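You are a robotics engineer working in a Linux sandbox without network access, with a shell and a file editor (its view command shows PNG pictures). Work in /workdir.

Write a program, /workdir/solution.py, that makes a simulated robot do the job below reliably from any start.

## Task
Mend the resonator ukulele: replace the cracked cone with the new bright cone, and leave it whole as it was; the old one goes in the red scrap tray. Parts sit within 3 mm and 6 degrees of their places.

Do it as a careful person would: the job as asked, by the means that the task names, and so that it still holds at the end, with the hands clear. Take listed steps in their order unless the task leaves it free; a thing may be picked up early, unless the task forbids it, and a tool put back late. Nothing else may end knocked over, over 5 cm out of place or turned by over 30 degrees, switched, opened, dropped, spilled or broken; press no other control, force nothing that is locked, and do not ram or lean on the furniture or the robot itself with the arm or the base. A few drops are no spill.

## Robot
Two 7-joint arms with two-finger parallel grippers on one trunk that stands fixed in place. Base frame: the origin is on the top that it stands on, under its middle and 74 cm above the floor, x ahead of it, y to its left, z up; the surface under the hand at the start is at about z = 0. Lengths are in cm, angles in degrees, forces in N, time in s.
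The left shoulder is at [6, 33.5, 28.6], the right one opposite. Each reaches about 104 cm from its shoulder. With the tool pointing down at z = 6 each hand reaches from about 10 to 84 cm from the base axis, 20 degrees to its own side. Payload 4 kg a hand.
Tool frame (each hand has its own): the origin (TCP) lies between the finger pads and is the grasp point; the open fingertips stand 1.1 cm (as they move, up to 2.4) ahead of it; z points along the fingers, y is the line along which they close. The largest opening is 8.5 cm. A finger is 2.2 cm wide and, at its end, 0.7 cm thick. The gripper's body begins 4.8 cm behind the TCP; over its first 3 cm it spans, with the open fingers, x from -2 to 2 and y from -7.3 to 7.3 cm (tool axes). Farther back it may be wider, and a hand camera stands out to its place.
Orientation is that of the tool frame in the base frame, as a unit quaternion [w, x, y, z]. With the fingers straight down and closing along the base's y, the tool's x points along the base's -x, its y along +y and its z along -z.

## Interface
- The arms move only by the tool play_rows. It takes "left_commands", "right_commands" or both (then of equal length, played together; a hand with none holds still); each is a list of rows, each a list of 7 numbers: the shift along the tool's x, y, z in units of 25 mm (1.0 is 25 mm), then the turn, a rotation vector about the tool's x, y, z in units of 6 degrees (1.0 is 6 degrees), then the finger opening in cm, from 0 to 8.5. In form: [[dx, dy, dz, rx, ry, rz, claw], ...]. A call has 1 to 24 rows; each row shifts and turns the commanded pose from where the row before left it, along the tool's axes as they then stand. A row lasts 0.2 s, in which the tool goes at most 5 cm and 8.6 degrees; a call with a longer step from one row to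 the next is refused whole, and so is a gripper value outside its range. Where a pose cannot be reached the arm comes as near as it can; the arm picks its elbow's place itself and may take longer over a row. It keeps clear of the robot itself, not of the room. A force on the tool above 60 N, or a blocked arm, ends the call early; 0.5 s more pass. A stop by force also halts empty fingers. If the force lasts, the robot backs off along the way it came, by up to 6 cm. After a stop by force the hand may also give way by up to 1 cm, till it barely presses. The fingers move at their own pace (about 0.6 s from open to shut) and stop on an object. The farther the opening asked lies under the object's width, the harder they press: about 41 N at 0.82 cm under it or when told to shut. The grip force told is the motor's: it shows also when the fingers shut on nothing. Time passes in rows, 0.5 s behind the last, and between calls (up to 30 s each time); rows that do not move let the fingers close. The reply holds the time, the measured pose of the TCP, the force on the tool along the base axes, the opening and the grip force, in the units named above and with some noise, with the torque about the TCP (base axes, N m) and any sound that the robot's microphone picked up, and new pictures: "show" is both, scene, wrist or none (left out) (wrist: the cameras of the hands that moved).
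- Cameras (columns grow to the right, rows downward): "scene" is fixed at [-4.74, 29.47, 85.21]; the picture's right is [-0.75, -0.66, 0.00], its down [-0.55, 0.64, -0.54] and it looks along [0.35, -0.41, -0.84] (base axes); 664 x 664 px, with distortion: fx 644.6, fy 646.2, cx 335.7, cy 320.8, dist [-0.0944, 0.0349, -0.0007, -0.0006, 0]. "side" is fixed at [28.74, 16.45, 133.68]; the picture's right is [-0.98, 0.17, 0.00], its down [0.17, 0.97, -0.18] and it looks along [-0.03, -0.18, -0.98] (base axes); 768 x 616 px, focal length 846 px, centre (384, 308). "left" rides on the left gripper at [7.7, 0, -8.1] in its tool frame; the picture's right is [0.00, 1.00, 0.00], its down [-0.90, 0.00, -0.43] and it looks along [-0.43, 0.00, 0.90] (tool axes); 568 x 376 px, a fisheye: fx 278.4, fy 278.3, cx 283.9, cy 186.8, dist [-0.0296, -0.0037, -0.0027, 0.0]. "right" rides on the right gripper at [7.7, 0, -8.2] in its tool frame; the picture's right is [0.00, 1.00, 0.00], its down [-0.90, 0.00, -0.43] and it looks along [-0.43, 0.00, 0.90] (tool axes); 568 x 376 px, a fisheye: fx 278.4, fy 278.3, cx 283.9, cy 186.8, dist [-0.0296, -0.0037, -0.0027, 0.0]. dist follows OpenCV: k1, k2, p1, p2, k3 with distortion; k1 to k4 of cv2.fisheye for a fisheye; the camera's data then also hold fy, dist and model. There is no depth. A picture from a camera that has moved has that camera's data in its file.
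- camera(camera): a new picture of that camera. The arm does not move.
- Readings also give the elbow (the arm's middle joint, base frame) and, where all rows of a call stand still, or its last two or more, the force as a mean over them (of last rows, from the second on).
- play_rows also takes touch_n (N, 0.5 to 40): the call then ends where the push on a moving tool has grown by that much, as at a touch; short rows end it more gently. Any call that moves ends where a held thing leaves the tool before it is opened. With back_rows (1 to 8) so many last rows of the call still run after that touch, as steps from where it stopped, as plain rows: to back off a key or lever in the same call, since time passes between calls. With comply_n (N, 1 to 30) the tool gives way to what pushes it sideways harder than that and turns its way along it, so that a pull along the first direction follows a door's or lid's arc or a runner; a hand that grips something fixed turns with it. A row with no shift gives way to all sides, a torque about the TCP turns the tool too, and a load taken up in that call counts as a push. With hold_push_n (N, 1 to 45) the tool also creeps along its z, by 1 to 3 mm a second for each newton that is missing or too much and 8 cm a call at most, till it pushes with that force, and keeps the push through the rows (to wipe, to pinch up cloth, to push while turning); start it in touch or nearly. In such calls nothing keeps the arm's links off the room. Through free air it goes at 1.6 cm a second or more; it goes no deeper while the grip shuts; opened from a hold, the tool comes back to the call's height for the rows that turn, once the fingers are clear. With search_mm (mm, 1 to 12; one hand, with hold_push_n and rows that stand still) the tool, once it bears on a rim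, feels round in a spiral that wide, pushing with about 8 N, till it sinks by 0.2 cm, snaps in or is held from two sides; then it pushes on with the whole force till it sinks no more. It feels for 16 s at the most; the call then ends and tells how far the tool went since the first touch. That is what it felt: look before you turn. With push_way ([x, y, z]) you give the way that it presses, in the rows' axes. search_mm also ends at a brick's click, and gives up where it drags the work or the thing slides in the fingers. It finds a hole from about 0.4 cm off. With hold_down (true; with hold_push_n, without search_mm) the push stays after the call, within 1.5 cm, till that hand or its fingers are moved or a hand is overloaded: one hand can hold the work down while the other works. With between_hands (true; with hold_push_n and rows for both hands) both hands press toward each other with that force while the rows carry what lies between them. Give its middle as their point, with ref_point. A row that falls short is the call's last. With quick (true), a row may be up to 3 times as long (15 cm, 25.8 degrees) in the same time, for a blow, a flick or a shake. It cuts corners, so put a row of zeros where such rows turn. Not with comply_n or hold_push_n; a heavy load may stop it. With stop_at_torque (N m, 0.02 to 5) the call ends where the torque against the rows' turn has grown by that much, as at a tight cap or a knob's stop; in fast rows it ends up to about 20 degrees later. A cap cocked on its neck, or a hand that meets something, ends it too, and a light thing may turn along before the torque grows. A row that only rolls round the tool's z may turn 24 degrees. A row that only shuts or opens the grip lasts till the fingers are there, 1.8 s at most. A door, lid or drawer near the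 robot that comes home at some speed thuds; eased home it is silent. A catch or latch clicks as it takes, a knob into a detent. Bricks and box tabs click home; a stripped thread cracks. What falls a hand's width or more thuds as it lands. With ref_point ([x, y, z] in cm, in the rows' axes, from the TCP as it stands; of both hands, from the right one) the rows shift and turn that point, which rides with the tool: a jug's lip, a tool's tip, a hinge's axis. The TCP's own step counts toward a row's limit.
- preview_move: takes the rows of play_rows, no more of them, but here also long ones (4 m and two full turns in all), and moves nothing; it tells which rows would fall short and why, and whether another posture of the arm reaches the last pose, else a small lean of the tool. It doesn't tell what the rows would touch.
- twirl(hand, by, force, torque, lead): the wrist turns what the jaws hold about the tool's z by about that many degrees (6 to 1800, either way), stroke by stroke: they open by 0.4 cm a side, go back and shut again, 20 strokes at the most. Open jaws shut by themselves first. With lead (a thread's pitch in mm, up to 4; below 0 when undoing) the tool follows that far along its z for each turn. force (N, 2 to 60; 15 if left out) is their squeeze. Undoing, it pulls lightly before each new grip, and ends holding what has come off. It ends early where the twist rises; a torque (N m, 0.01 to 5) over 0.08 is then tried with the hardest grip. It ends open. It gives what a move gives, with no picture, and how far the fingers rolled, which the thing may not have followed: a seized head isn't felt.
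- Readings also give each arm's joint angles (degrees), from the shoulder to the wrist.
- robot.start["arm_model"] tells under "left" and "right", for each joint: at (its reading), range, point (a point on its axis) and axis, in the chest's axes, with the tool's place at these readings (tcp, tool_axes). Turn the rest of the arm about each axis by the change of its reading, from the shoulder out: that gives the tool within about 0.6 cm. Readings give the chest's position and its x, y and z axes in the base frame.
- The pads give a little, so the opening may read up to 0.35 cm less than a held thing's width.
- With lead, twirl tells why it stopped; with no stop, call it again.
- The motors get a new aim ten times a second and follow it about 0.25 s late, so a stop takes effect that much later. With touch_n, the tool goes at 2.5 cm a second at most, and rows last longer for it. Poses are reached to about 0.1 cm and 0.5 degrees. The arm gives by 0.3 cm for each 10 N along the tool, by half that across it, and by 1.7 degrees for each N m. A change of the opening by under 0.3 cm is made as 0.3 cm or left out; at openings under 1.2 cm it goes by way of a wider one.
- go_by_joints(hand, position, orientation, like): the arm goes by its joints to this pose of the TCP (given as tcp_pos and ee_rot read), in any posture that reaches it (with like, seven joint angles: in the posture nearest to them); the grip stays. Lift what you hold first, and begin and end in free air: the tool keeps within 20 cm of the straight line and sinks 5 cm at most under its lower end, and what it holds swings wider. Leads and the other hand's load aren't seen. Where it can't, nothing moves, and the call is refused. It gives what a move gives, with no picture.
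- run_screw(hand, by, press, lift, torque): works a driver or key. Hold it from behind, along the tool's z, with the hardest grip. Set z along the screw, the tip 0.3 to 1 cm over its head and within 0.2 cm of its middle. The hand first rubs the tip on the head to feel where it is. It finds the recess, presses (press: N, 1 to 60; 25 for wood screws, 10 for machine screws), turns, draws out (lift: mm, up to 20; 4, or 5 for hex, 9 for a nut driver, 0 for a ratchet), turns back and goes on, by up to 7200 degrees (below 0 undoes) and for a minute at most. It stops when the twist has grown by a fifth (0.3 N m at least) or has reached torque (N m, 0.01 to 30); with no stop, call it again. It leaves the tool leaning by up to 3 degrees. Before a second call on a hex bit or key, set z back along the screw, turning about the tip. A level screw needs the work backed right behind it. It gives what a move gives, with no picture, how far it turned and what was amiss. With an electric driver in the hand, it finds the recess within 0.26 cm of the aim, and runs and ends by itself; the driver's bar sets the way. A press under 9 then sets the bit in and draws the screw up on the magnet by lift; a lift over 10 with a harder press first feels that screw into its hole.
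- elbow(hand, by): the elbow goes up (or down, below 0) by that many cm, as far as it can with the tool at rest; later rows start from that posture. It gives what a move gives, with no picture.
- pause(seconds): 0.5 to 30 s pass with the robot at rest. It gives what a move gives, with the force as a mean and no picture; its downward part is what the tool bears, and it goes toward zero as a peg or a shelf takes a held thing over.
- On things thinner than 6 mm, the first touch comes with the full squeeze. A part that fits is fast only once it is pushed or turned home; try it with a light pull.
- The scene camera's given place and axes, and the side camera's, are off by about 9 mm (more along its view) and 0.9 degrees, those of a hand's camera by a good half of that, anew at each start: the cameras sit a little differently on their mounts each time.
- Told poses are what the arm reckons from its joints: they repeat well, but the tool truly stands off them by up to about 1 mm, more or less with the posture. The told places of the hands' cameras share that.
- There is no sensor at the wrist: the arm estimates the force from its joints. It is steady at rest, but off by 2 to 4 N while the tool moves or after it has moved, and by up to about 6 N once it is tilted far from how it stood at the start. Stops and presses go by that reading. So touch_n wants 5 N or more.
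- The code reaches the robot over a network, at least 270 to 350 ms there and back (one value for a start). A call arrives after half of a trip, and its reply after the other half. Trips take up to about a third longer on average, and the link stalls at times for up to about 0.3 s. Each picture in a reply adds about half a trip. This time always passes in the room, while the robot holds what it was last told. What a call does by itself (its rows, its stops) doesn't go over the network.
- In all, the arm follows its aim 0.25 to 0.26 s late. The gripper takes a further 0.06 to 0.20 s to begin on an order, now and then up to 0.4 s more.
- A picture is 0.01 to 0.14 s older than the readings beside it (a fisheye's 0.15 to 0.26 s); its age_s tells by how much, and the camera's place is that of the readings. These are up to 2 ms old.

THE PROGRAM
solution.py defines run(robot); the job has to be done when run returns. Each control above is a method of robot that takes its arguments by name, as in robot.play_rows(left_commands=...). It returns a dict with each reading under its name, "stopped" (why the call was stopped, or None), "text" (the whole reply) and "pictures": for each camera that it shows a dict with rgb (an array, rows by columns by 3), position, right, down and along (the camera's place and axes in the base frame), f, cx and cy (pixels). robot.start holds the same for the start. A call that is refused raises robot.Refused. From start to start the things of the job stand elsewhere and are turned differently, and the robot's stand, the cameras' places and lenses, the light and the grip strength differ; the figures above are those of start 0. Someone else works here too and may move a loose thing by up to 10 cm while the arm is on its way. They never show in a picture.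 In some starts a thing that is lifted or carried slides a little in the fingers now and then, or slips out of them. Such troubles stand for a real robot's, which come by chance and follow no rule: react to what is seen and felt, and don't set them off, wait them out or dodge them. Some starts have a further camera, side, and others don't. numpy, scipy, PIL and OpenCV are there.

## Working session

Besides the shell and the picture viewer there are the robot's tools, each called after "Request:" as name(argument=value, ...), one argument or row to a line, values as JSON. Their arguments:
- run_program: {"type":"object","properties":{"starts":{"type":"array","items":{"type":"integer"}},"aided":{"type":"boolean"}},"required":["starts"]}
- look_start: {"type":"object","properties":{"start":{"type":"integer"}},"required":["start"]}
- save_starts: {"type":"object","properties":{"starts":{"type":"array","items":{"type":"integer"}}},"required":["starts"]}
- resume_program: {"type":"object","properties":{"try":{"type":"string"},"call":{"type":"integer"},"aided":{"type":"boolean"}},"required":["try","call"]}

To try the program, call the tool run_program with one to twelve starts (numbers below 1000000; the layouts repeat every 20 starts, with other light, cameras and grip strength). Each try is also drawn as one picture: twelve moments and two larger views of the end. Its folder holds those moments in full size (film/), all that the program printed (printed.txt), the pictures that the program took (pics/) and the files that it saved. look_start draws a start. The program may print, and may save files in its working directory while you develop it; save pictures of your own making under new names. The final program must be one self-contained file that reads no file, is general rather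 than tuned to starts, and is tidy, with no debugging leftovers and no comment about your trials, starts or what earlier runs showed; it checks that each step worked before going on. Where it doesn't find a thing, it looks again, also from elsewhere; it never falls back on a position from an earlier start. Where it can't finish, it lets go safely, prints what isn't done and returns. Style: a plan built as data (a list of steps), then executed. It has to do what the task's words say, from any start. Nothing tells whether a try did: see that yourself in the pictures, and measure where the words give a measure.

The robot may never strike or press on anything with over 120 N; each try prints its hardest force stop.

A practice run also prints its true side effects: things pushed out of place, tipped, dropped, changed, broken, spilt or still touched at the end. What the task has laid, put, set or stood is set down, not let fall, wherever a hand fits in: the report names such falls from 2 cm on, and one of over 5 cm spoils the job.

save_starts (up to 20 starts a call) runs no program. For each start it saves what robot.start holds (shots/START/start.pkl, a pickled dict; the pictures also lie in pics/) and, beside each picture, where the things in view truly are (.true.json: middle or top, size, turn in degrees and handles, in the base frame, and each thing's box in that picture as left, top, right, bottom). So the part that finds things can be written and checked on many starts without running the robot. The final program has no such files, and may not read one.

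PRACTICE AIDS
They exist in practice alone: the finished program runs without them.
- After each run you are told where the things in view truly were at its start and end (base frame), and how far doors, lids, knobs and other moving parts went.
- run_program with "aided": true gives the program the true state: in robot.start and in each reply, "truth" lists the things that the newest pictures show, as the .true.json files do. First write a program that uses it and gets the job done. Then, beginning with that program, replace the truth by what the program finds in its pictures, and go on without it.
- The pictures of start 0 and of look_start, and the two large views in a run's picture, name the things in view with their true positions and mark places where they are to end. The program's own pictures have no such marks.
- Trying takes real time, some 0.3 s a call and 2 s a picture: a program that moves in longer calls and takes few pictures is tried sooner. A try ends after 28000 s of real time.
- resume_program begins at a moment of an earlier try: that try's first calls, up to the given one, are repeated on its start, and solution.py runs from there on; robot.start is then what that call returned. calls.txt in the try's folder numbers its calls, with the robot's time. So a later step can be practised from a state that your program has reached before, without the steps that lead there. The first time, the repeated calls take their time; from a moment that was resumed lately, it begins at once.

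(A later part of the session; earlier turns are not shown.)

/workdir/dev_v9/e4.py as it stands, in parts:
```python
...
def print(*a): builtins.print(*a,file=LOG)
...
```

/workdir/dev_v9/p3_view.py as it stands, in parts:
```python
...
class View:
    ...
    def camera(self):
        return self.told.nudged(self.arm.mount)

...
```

View /workdir/tmp/r061_706.png

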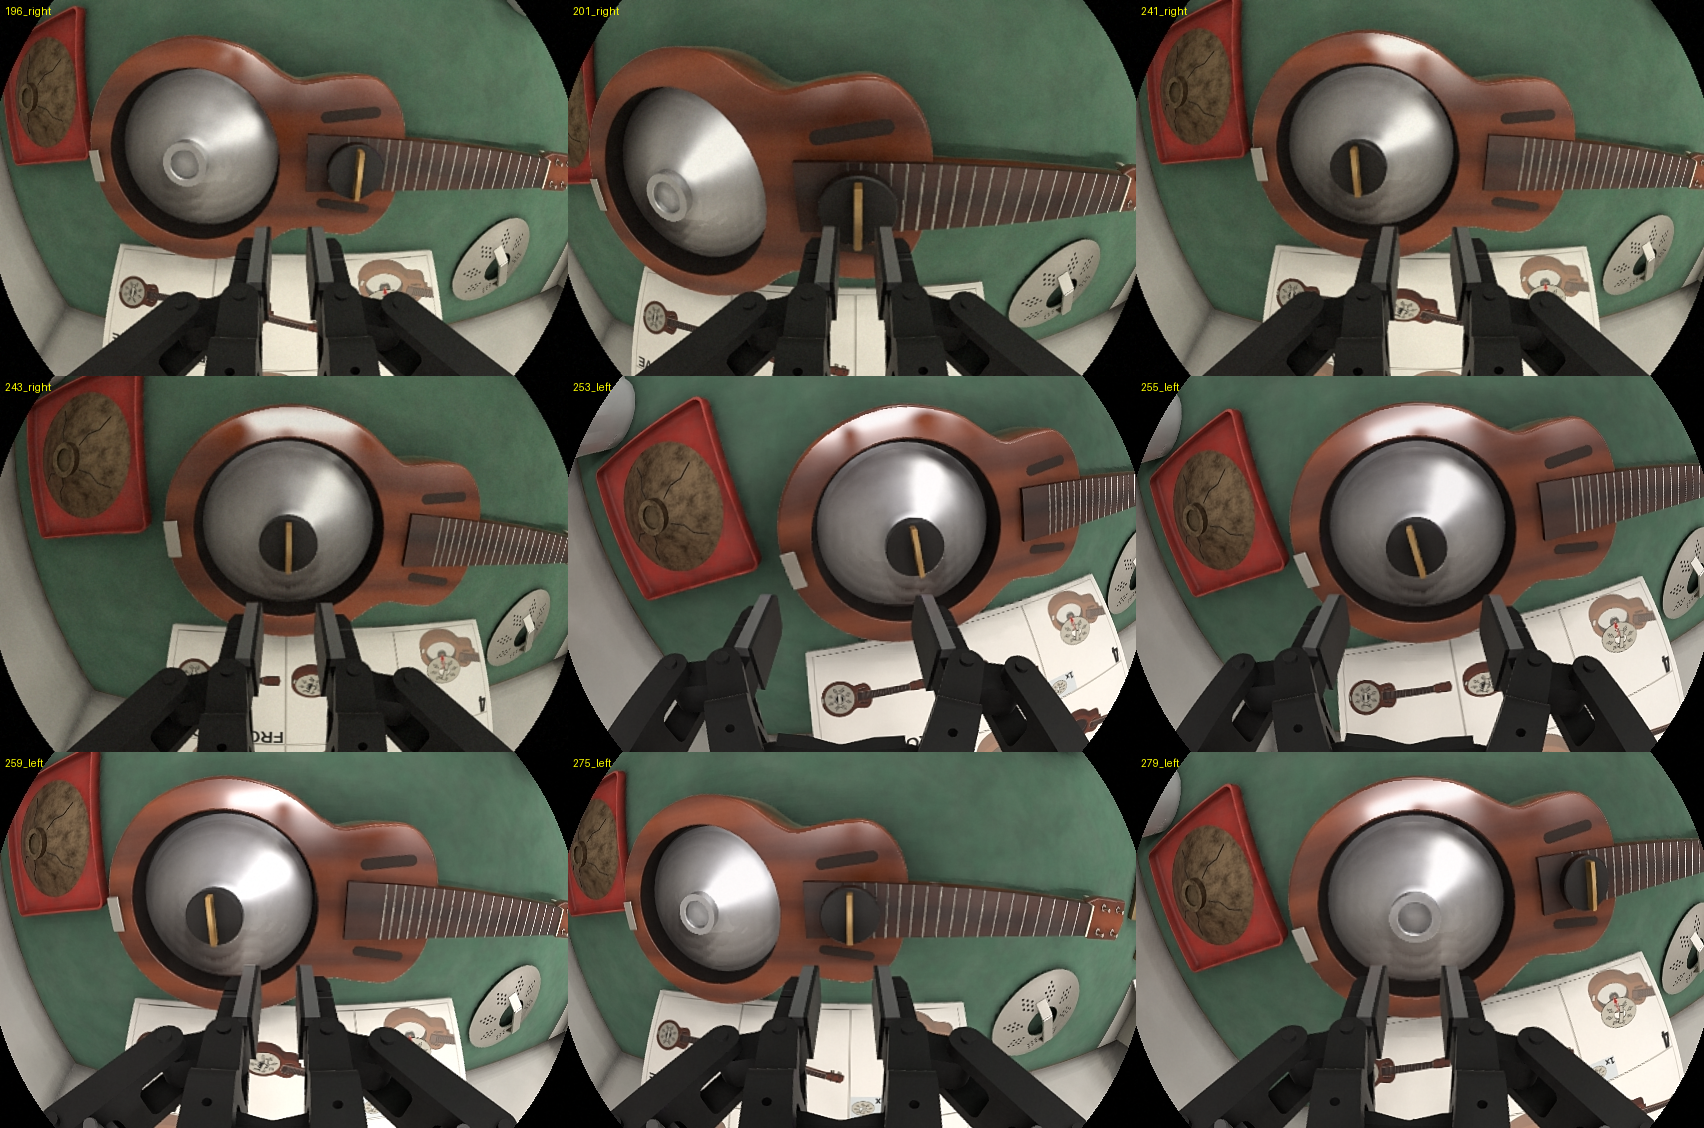

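```bash
cd /workdir && cat build.sh; ls dev; grep -n "SEATS" -B1 -A6 solution.py | sed -n 1,40p; sed -n 1175,1258p solution.py; sed -n 1335,1372p solution.py; grep -n "^BISCUIT" -B2 -A8 solution.py
```

```text
#!/bin/bash
cd /workdir/dev
cat p1_head.py p2_things.py p3_view.py p2_arm.py p4_bench.py p5_job.py $@ > ../solution.py
python3 -m py_compile ../solution.py && wc -l ../solution.py
_resume.py
_t.py
base.py
cam.py
drops.py
e1.py
e2.py
e3.py
e4.py
e5.py
e6.py
hook.py
kin.py
mc.py
mkresume.py
mont.py
off.py
off2.py
off3.py
offset.py
p1_head.py
p2_arm.py
p2_things.py
p3_view.py
p4_bench.py
p5_job.py
x1.py
271-Seat = namedtuple("Seat", "height sink base")
272:SEATS = {CRACKED: Seat(WELL_FLOOR, 2.6, None), BRIGHT: Seat(WELL_FLOOR, 2.6, None),
273-         BISCUIT: Seat(6.1, 0.4, BRIGHT), COVER: Seat(5.4, 0.6, BISCUIT)}
274-
275-
276-def off_body(local):
277-    """Distance outside the body's outline, for points in the ukulele's frame."""
278-    return np.minimum(flat_length(local) - UKULELE.radius, flat_length(local - (0, 12, 0)) - 7.0)
--
1359-        middle = (ukulele.p + 2 * self.places[BRIGHT].p) / 3 if part is BISCUIT else ukulele.p
1360:        return level(*middle[:2], SEATS[part].height, ukulele.yaw)
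1361-
1362-    def seats(self, part):
1363-        """The part's seat as it was and, at a cost, turned in the ways that look the same."""
1364-        return [(abs(spin) / 10, self.seat_of(part).spun(spin)) for spin in range(-180, 180, part.period or 15)]
1365-
1366-    def seated(self, part, views):
--
1389-                raise Trouble("the cover plate is nowhere to be seen")
1390:            cover, views = level(*cover.p[:2], SEATS[COVER].height, cover.yaw), []
1391-            for x, y, z, yaw in CALIBRATION:
1392-                self.go(arm, hand_down(cover.p + (x, y * arm.chain.side, z), yaw * arm.chain.side))
1393-                views.append(arm.look())
1394-            self.places[COVER] = calibrate(views, cover)
1395-
1396-    def survey(self):
--
1406-        for part in (COVER, BISCUIT, CRACKED):
1407:            self.places[part] = ukulele.at_height(SEATS[part].height)
1408-        for view in views:
1409-            view.ukulele = ukulele
1410-        for thing in (TRAY, BRIGHT):
1411-            self.places[thing] = ukulele
1412-            if not any(self.spot(thing, views[:k + 1], 60.0) for k in range(len(views))[::-1]):
1413-                self.search(thing)
--
1435-            self.set_aside(part)
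1436:        base = SEATS[part].base
1437-        views = self.inspect(UKULELE, self.choose(part, self.seats(part)).arm)
1438-        if base and not self.seated(base, views):
                    return goal
                failures.append(approach)
                arm.jaws(part.opening)
                arm.move(arm.aim.backed(HOVER), step=1.5)
        raise Trouble(f"the {part.name} could not be gripped")

    def close_in(self, part, hold, views):
        """Lower the jaws round the part and grip it, unless a last look shows that it has moved."""
        arm, seen = self.arm, self.places[part]
        if arm.move((seen * hold.inverse()).backed(2.5), step=1.5, touch=12.0):
            return False
        views = views + [arm.look()]
        if not self.spot(part, views[-1:]) or flat_length(self.places[part].p - seen.p) > 0.4:
            return False
        pose = self.places[part] = find(views, part, seen) or seen
        arm.move((pose * hold.inverse()).backed(2.0))
        arm.move(pose * hold.inverse(), step=0.5, touch=8.0)
        return arm.grip(part, pose)

    def lift(self):
        """Ease the gripped part free; one that lies under the neck is drawn out sideways first."""
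        arm, part, ukulele = self.arm, self.arm.holding, self.places[UKULELE]
        local = ukulele.inverse() * self.places[part]
        under = local(part_points(part))
        if ((off_neck(under) < 0.5) & (off_body(under) > 0) & (under[:, 2] < 2.0)).any():
            away = unit(from_neck(local.p)) * (part.radius + 2.0 - off_neck(local.p))
            arm.move(arm.aim.shifted(0.3 * UP), arm.aim.shifted(0.3 * UP + ukulele.R @ away), step=0.8)
        arm.move(arm.aim.shifted(1.2 * UP), step=0.4)
        if part is COVER and self.bench.latched:
            arm.move(arm.aim.shifted(-1.2 * UP), step=0.4)
            self.pull_free()
        self.check_grip()

    def pull_free(self):
        """Pull the gripped plate out of its catch while the other hand holds the ukulele down by its edge."""
        arm, helper = self.arm, self.idle_arm()
        yaws = helper.chain.side * np.array([45, 70, 110, 135])
        tools = [self.places[UKULELE].spun(yaw) * STEADYING for yaw in yaws]
        tools = [tools[k] for k in np.argsort(self.strains(helper, tools)) if reaches(helper, tools[k])]
        try:
            if tools:
                helper.jaws(0.0)
                helper.swing_to(tools[0].backed(HOVER))
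                helper.move(tools[0].shifted(1.5 * UP), step=1.5)
                helper.move(tools[0].shifted(-0.5 * UP), step=0.2, touch=TOUCH)
                helper.push(30.0, hold_down=True)
                foot = arm.tool.p[2]
                for _ in range(5):
                    arm.rise(0.35)
                    self.bench.latched &= arm.tool.p[2] < foot + 1.4
                    if not self.bench.latched:
                        return
                arm.rise(-1.75)
            self.release()
            raise Trouble("the cover plate does not come loose")
        finally:
            if helper.aim.p[2] < 12.0:
                helper.rise(2.5)
                helper.move(helper.aim.backed(HOVER), step=1.5)
            helper.swing(REST_JOINTS)
            helper.jaws(8.5)

    def line_up(self, pose):
        """Bring the held part to the pose from above, minding how it sits in the fingers."""
        arm = self.arm
        for _ in range(3):
            self.check_grip()
            tool = pose * arm.hold.inverse()
            if arm.aim.apart(tool) < 0.4:
                break
            arm.move(tool.at_height(max(tool.p[2], arm.aim.p[2])))
            if arm.move(tool, step=0.5, touch=8.0):
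                arm.move(arm.aim.shifted(UP))
        arm.move(tool, step=0.5, touch=8.0)

    def lower(self, goal, sink):
        """Lower the held part onto the goal; returns how far above it the part came to rest."""
        arm = self.arm
        self.line_up(goal.shifted((sink + 1.0) * UP))
        touched = arm.move(goal.shifted(-0.8 * UP) * arm.hold.inverse(), step=0.2, touch=TOUCH)
        return (arm.tool * arm.hold).p[2] - goal.p[2] if touched else np.inf

    def put(self, goal, sink=0.0):
        """Set the held part down at the goal; where it stays on the rim of a seat, try closely round that."""
                empty.jaws(UPTURNED.width + 2.0)
                empty.move(tools[empty].backed(5.0), step=1.5)
            empty.swing(REST_JOINTS)
            self.arm.swing_to(LOOKOUTS[self.arm.hand][0])

    # -------------------------------------------------------------------------------- goals

    def spins(self, part, pose):
        """The pose at every yaw, costing more the farther the part has to be turned."""
        return [(abs(spin) / 90, level(*pose, self.places[part].yaw + spin)) for spin in range(-180, 180, 15)]

    def parking(self, part):
        """Places to set a part aside. The biscuit stays on the ukulele: falling off its edge, it would roll."""
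        ukulele = self.places[UKULELE]
        if part is BISCUIT and off_body(ukulele.inverse()(self.places[part].p)) < 0:
            return self.spins(part, ukulele(FRETBOARD))
        spots = self.bench.spots(part, [arm.chain for arm in self.arms])
        if not spots:
            raise Trouble(f"there is no room to set the {part.name} down")
        return [(cost + more, goal) for cost, place in spots for more, goal in self.spins(part, place)[::2]]

    def seat_of(self, part):
        """Where a part belongs. The biscuit's play in the cone makes up for some of the cone's in the well."""
        ukulele = self.places[UKULELE]
        middle = (ukulele.p + 2 * self.places[BRIGHT].p) / 3 if part is BISCUIT else ukulele.p
        return level(*middle[:2], SEATS[part].height, ukulele.yaw)

    def seats(self, part):
        """The part's seat as it was and, at a cost, turned in the ways that look the same."""
        return [(abs(spin) / 10, self.seat_of(part).spun(spin)) for spin in range(-180, 180, part.period or 15)]

    def seated(self, part, views):
        if not self.spot(part, views):
            return False
        off = self.seat_of(part).inverse() * self.places[part]
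        turned = abs(wrap(off.yaw, part.period)) if part.period else 0.0
        return max(flat_length(off.p), abs(off.p[2]), part.radius * np.radians(off.tilt)) < 0.28 and turned < 4.0

227-    width=1.8, opening=4.0, grip=4.5)
228-SADDLE = np.vstack([block(1.9, 0.205, foot, 2.1, 1, (3, 12)) for foot in (1.35, 2.1)])
229:BISCUIT = Thing(
230-    "biscuit", 2.2, 2.2,
231-    [("grey", np.vstack([circle(1.6, 1.2, 6, (30, 150)), circle(1.6, 1.2, 6, (210, 330))]), 1.0),
232-     ("black", circle(3.0, 0.8, 16), -0.5), ("yellow", np.linspace((-1.6, 0, 2.0), (1.6, 0, 2.0), 7), 0.8)],
233-    [drum(2.19, 0.41, 1.18, -1, 48), SADDLE],
234-    highest=8, steepest=35, period=180, width=0.41, opening=1.6, grip=3.8)
235-# The biscuit lying on its saddle, described with its peg upward.
236-UPTURNED = Thing(
237-    "upturned biscuit", 2.2, 2.2,
--
249-    [carried(SADDLE, TIPPED), carried(drum(2.19, 0.41, 1.18, 0, 48), TIPPED)],
250-    highest=5, steepest=25, period=360)
251:BISCUIT_FORMS = (BISCUIT, LEANING, UPTURNED)
252-TRAY = Thing(
253-    "red tray", 9.25, 2.0,
254-    [("red", block(8.4, 8.4, 1.2, 1.2, counts=(4, 4))[:, :3], 1.0),
255-     ("red", block(10.4, 10.4, 1.2, 1.2, counts=(4, 4))[:, :3], -1.0)],
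256-    [block(9.28, 9.28, 0.25, 1.85, counts=(20, 20))], period=90)
257-UKULELE = Thing(
258-    "ukulele", 10.3, 6.7,
259-    [("wood", circle(9.5, 6, 20, (115, 425)), 1.0), ("wood", circle(7.0, 6), -0.7),
```

```bash
cd /workdir && cat > solution.py <<'E'
def run(robot):
    r = robot.camera(camera="right")
    for t in r.get("truth", []):
        print(t)
E
echo swapped
```

```text
swapped
```

Request:
resume_program(
  try="061_start706",
  call=207,
  aided=true,
)

```text
start 706: the program ran to its end; ended at 381 s after 1 calls; force stops 0; side effects: none; picture: runs/062_start706/film.png
truly, at the start (base frame, cm): bright cone middle [17.3, 16.5, 1.6], turned -90.0 degrees; bridge biscuit middle [29.8, -4.5, 7.2], turned -90.0 degrees; cover plate middle [29.8, -4.5, 7.4], turned -90.0 degrees; cracked cone middle [29.8, -4.5, 5.0], turned -90.0 degrees; red scrap tray top [21.3, -28.0, 0.4], turned 90.0 degrees; ukulele leaflet middle [53.2, 2.1, 13.3], turned -91.0 degrees; resonator ukulele middle [29.8, 14.5, 3.5], turned -90.0 degrees; red scrap tray middle [21.3, -28.0, 1.0], turned -90.0 degrees
truly, at the end (base frame, cm): bright cone middle [29.9, -4.5, 5.0], turned -93.0 degrees; bridge biscuit middle [30.0, -4.5, 7.2], turned -90.0 degrees; cover plate middle [48.0, 38.0, 2.0], turned -60.0 degrees; cracked cone middle [21.3, -28.0, 2.0], turned -94.0 degrees; red scrap tray top [21.3, -28.0, 0.4], turned 90.0 degrees; resonator ukulele middle [29.8, 14.5, 3.5], turned -90.0 degrees; ukulele leaflet middle [53.2, 2.1, 13.3], turned -91.0 degrees; red scrap tray middle [21.3, -28.0, 1.0], turned -90.0 degrees
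{'name': 'bright cone', 'centre': [29.9, -4.5, 5.0], 'size': [15.1, 15.1, 3.1], 'yaw': -93.0, 'tilt': 0, 'foot_top_z': [3.4, 6.5]}
{'name': 'bridge biscuit', 'centre': [30.0, -4.5, 7.2], 'size': [4.4, 4.4, 2.2], 'yaw': -90.0, 'tilt': 0, 'foot_top_z': [6.1, 8.3]}
{'name': 'cover plate', 'centre': [48.0, 38.0, 2.0], 'size': [17.2, 17.2, 3.9], 'yaw': -60.0, 'tilt': 0, 'foot_top_z': [0.0, 3.9]}
{'name': 'cracked cone', 'centre': [21.3, -28.0, 2.0], 'size': [15.1, 15.1, 3.1], 'yaw': -94.0, 'tilt': 0, 'foot_top_z': [0.4, 3.5]}
{'name': 'red scrap tray', 'top': [21.3, -28.0, 0.4], 'size': [17.6, 17.6], 'yaw': 90.0}
{'name': 'resonator ukulele', 'centre': [29.8, 14.5, 3.5], 'size': [58.6, 20.6, 7.0], 'yaw': -90.0, 'tilt': 0, 'foot_top_z': [0.0, 7.0]}
{'name': 'ukulele leaflet', 'centre': [53.2, 2.1, 13.3], 'size': [42.0, 19.3, 26.5], 'yaw': -91.0, 'tilt': 0, 'foot_top_z': [0.0, 26.5]}
{'name': 'red scrap tray', 'centre': [21.3, -28.0, 1.0], 'size': [18.5, 18.5, 2.0], 'yaw': -90.0, 'tilt': 0, 'foot_top_z': [0.0, 2.0]}
```

```bash
cd /workdir && cp solution_clean_v9.py solution.py && cmp solution.py solution_clean_v9.py && echo restored
```

```text
restored
```

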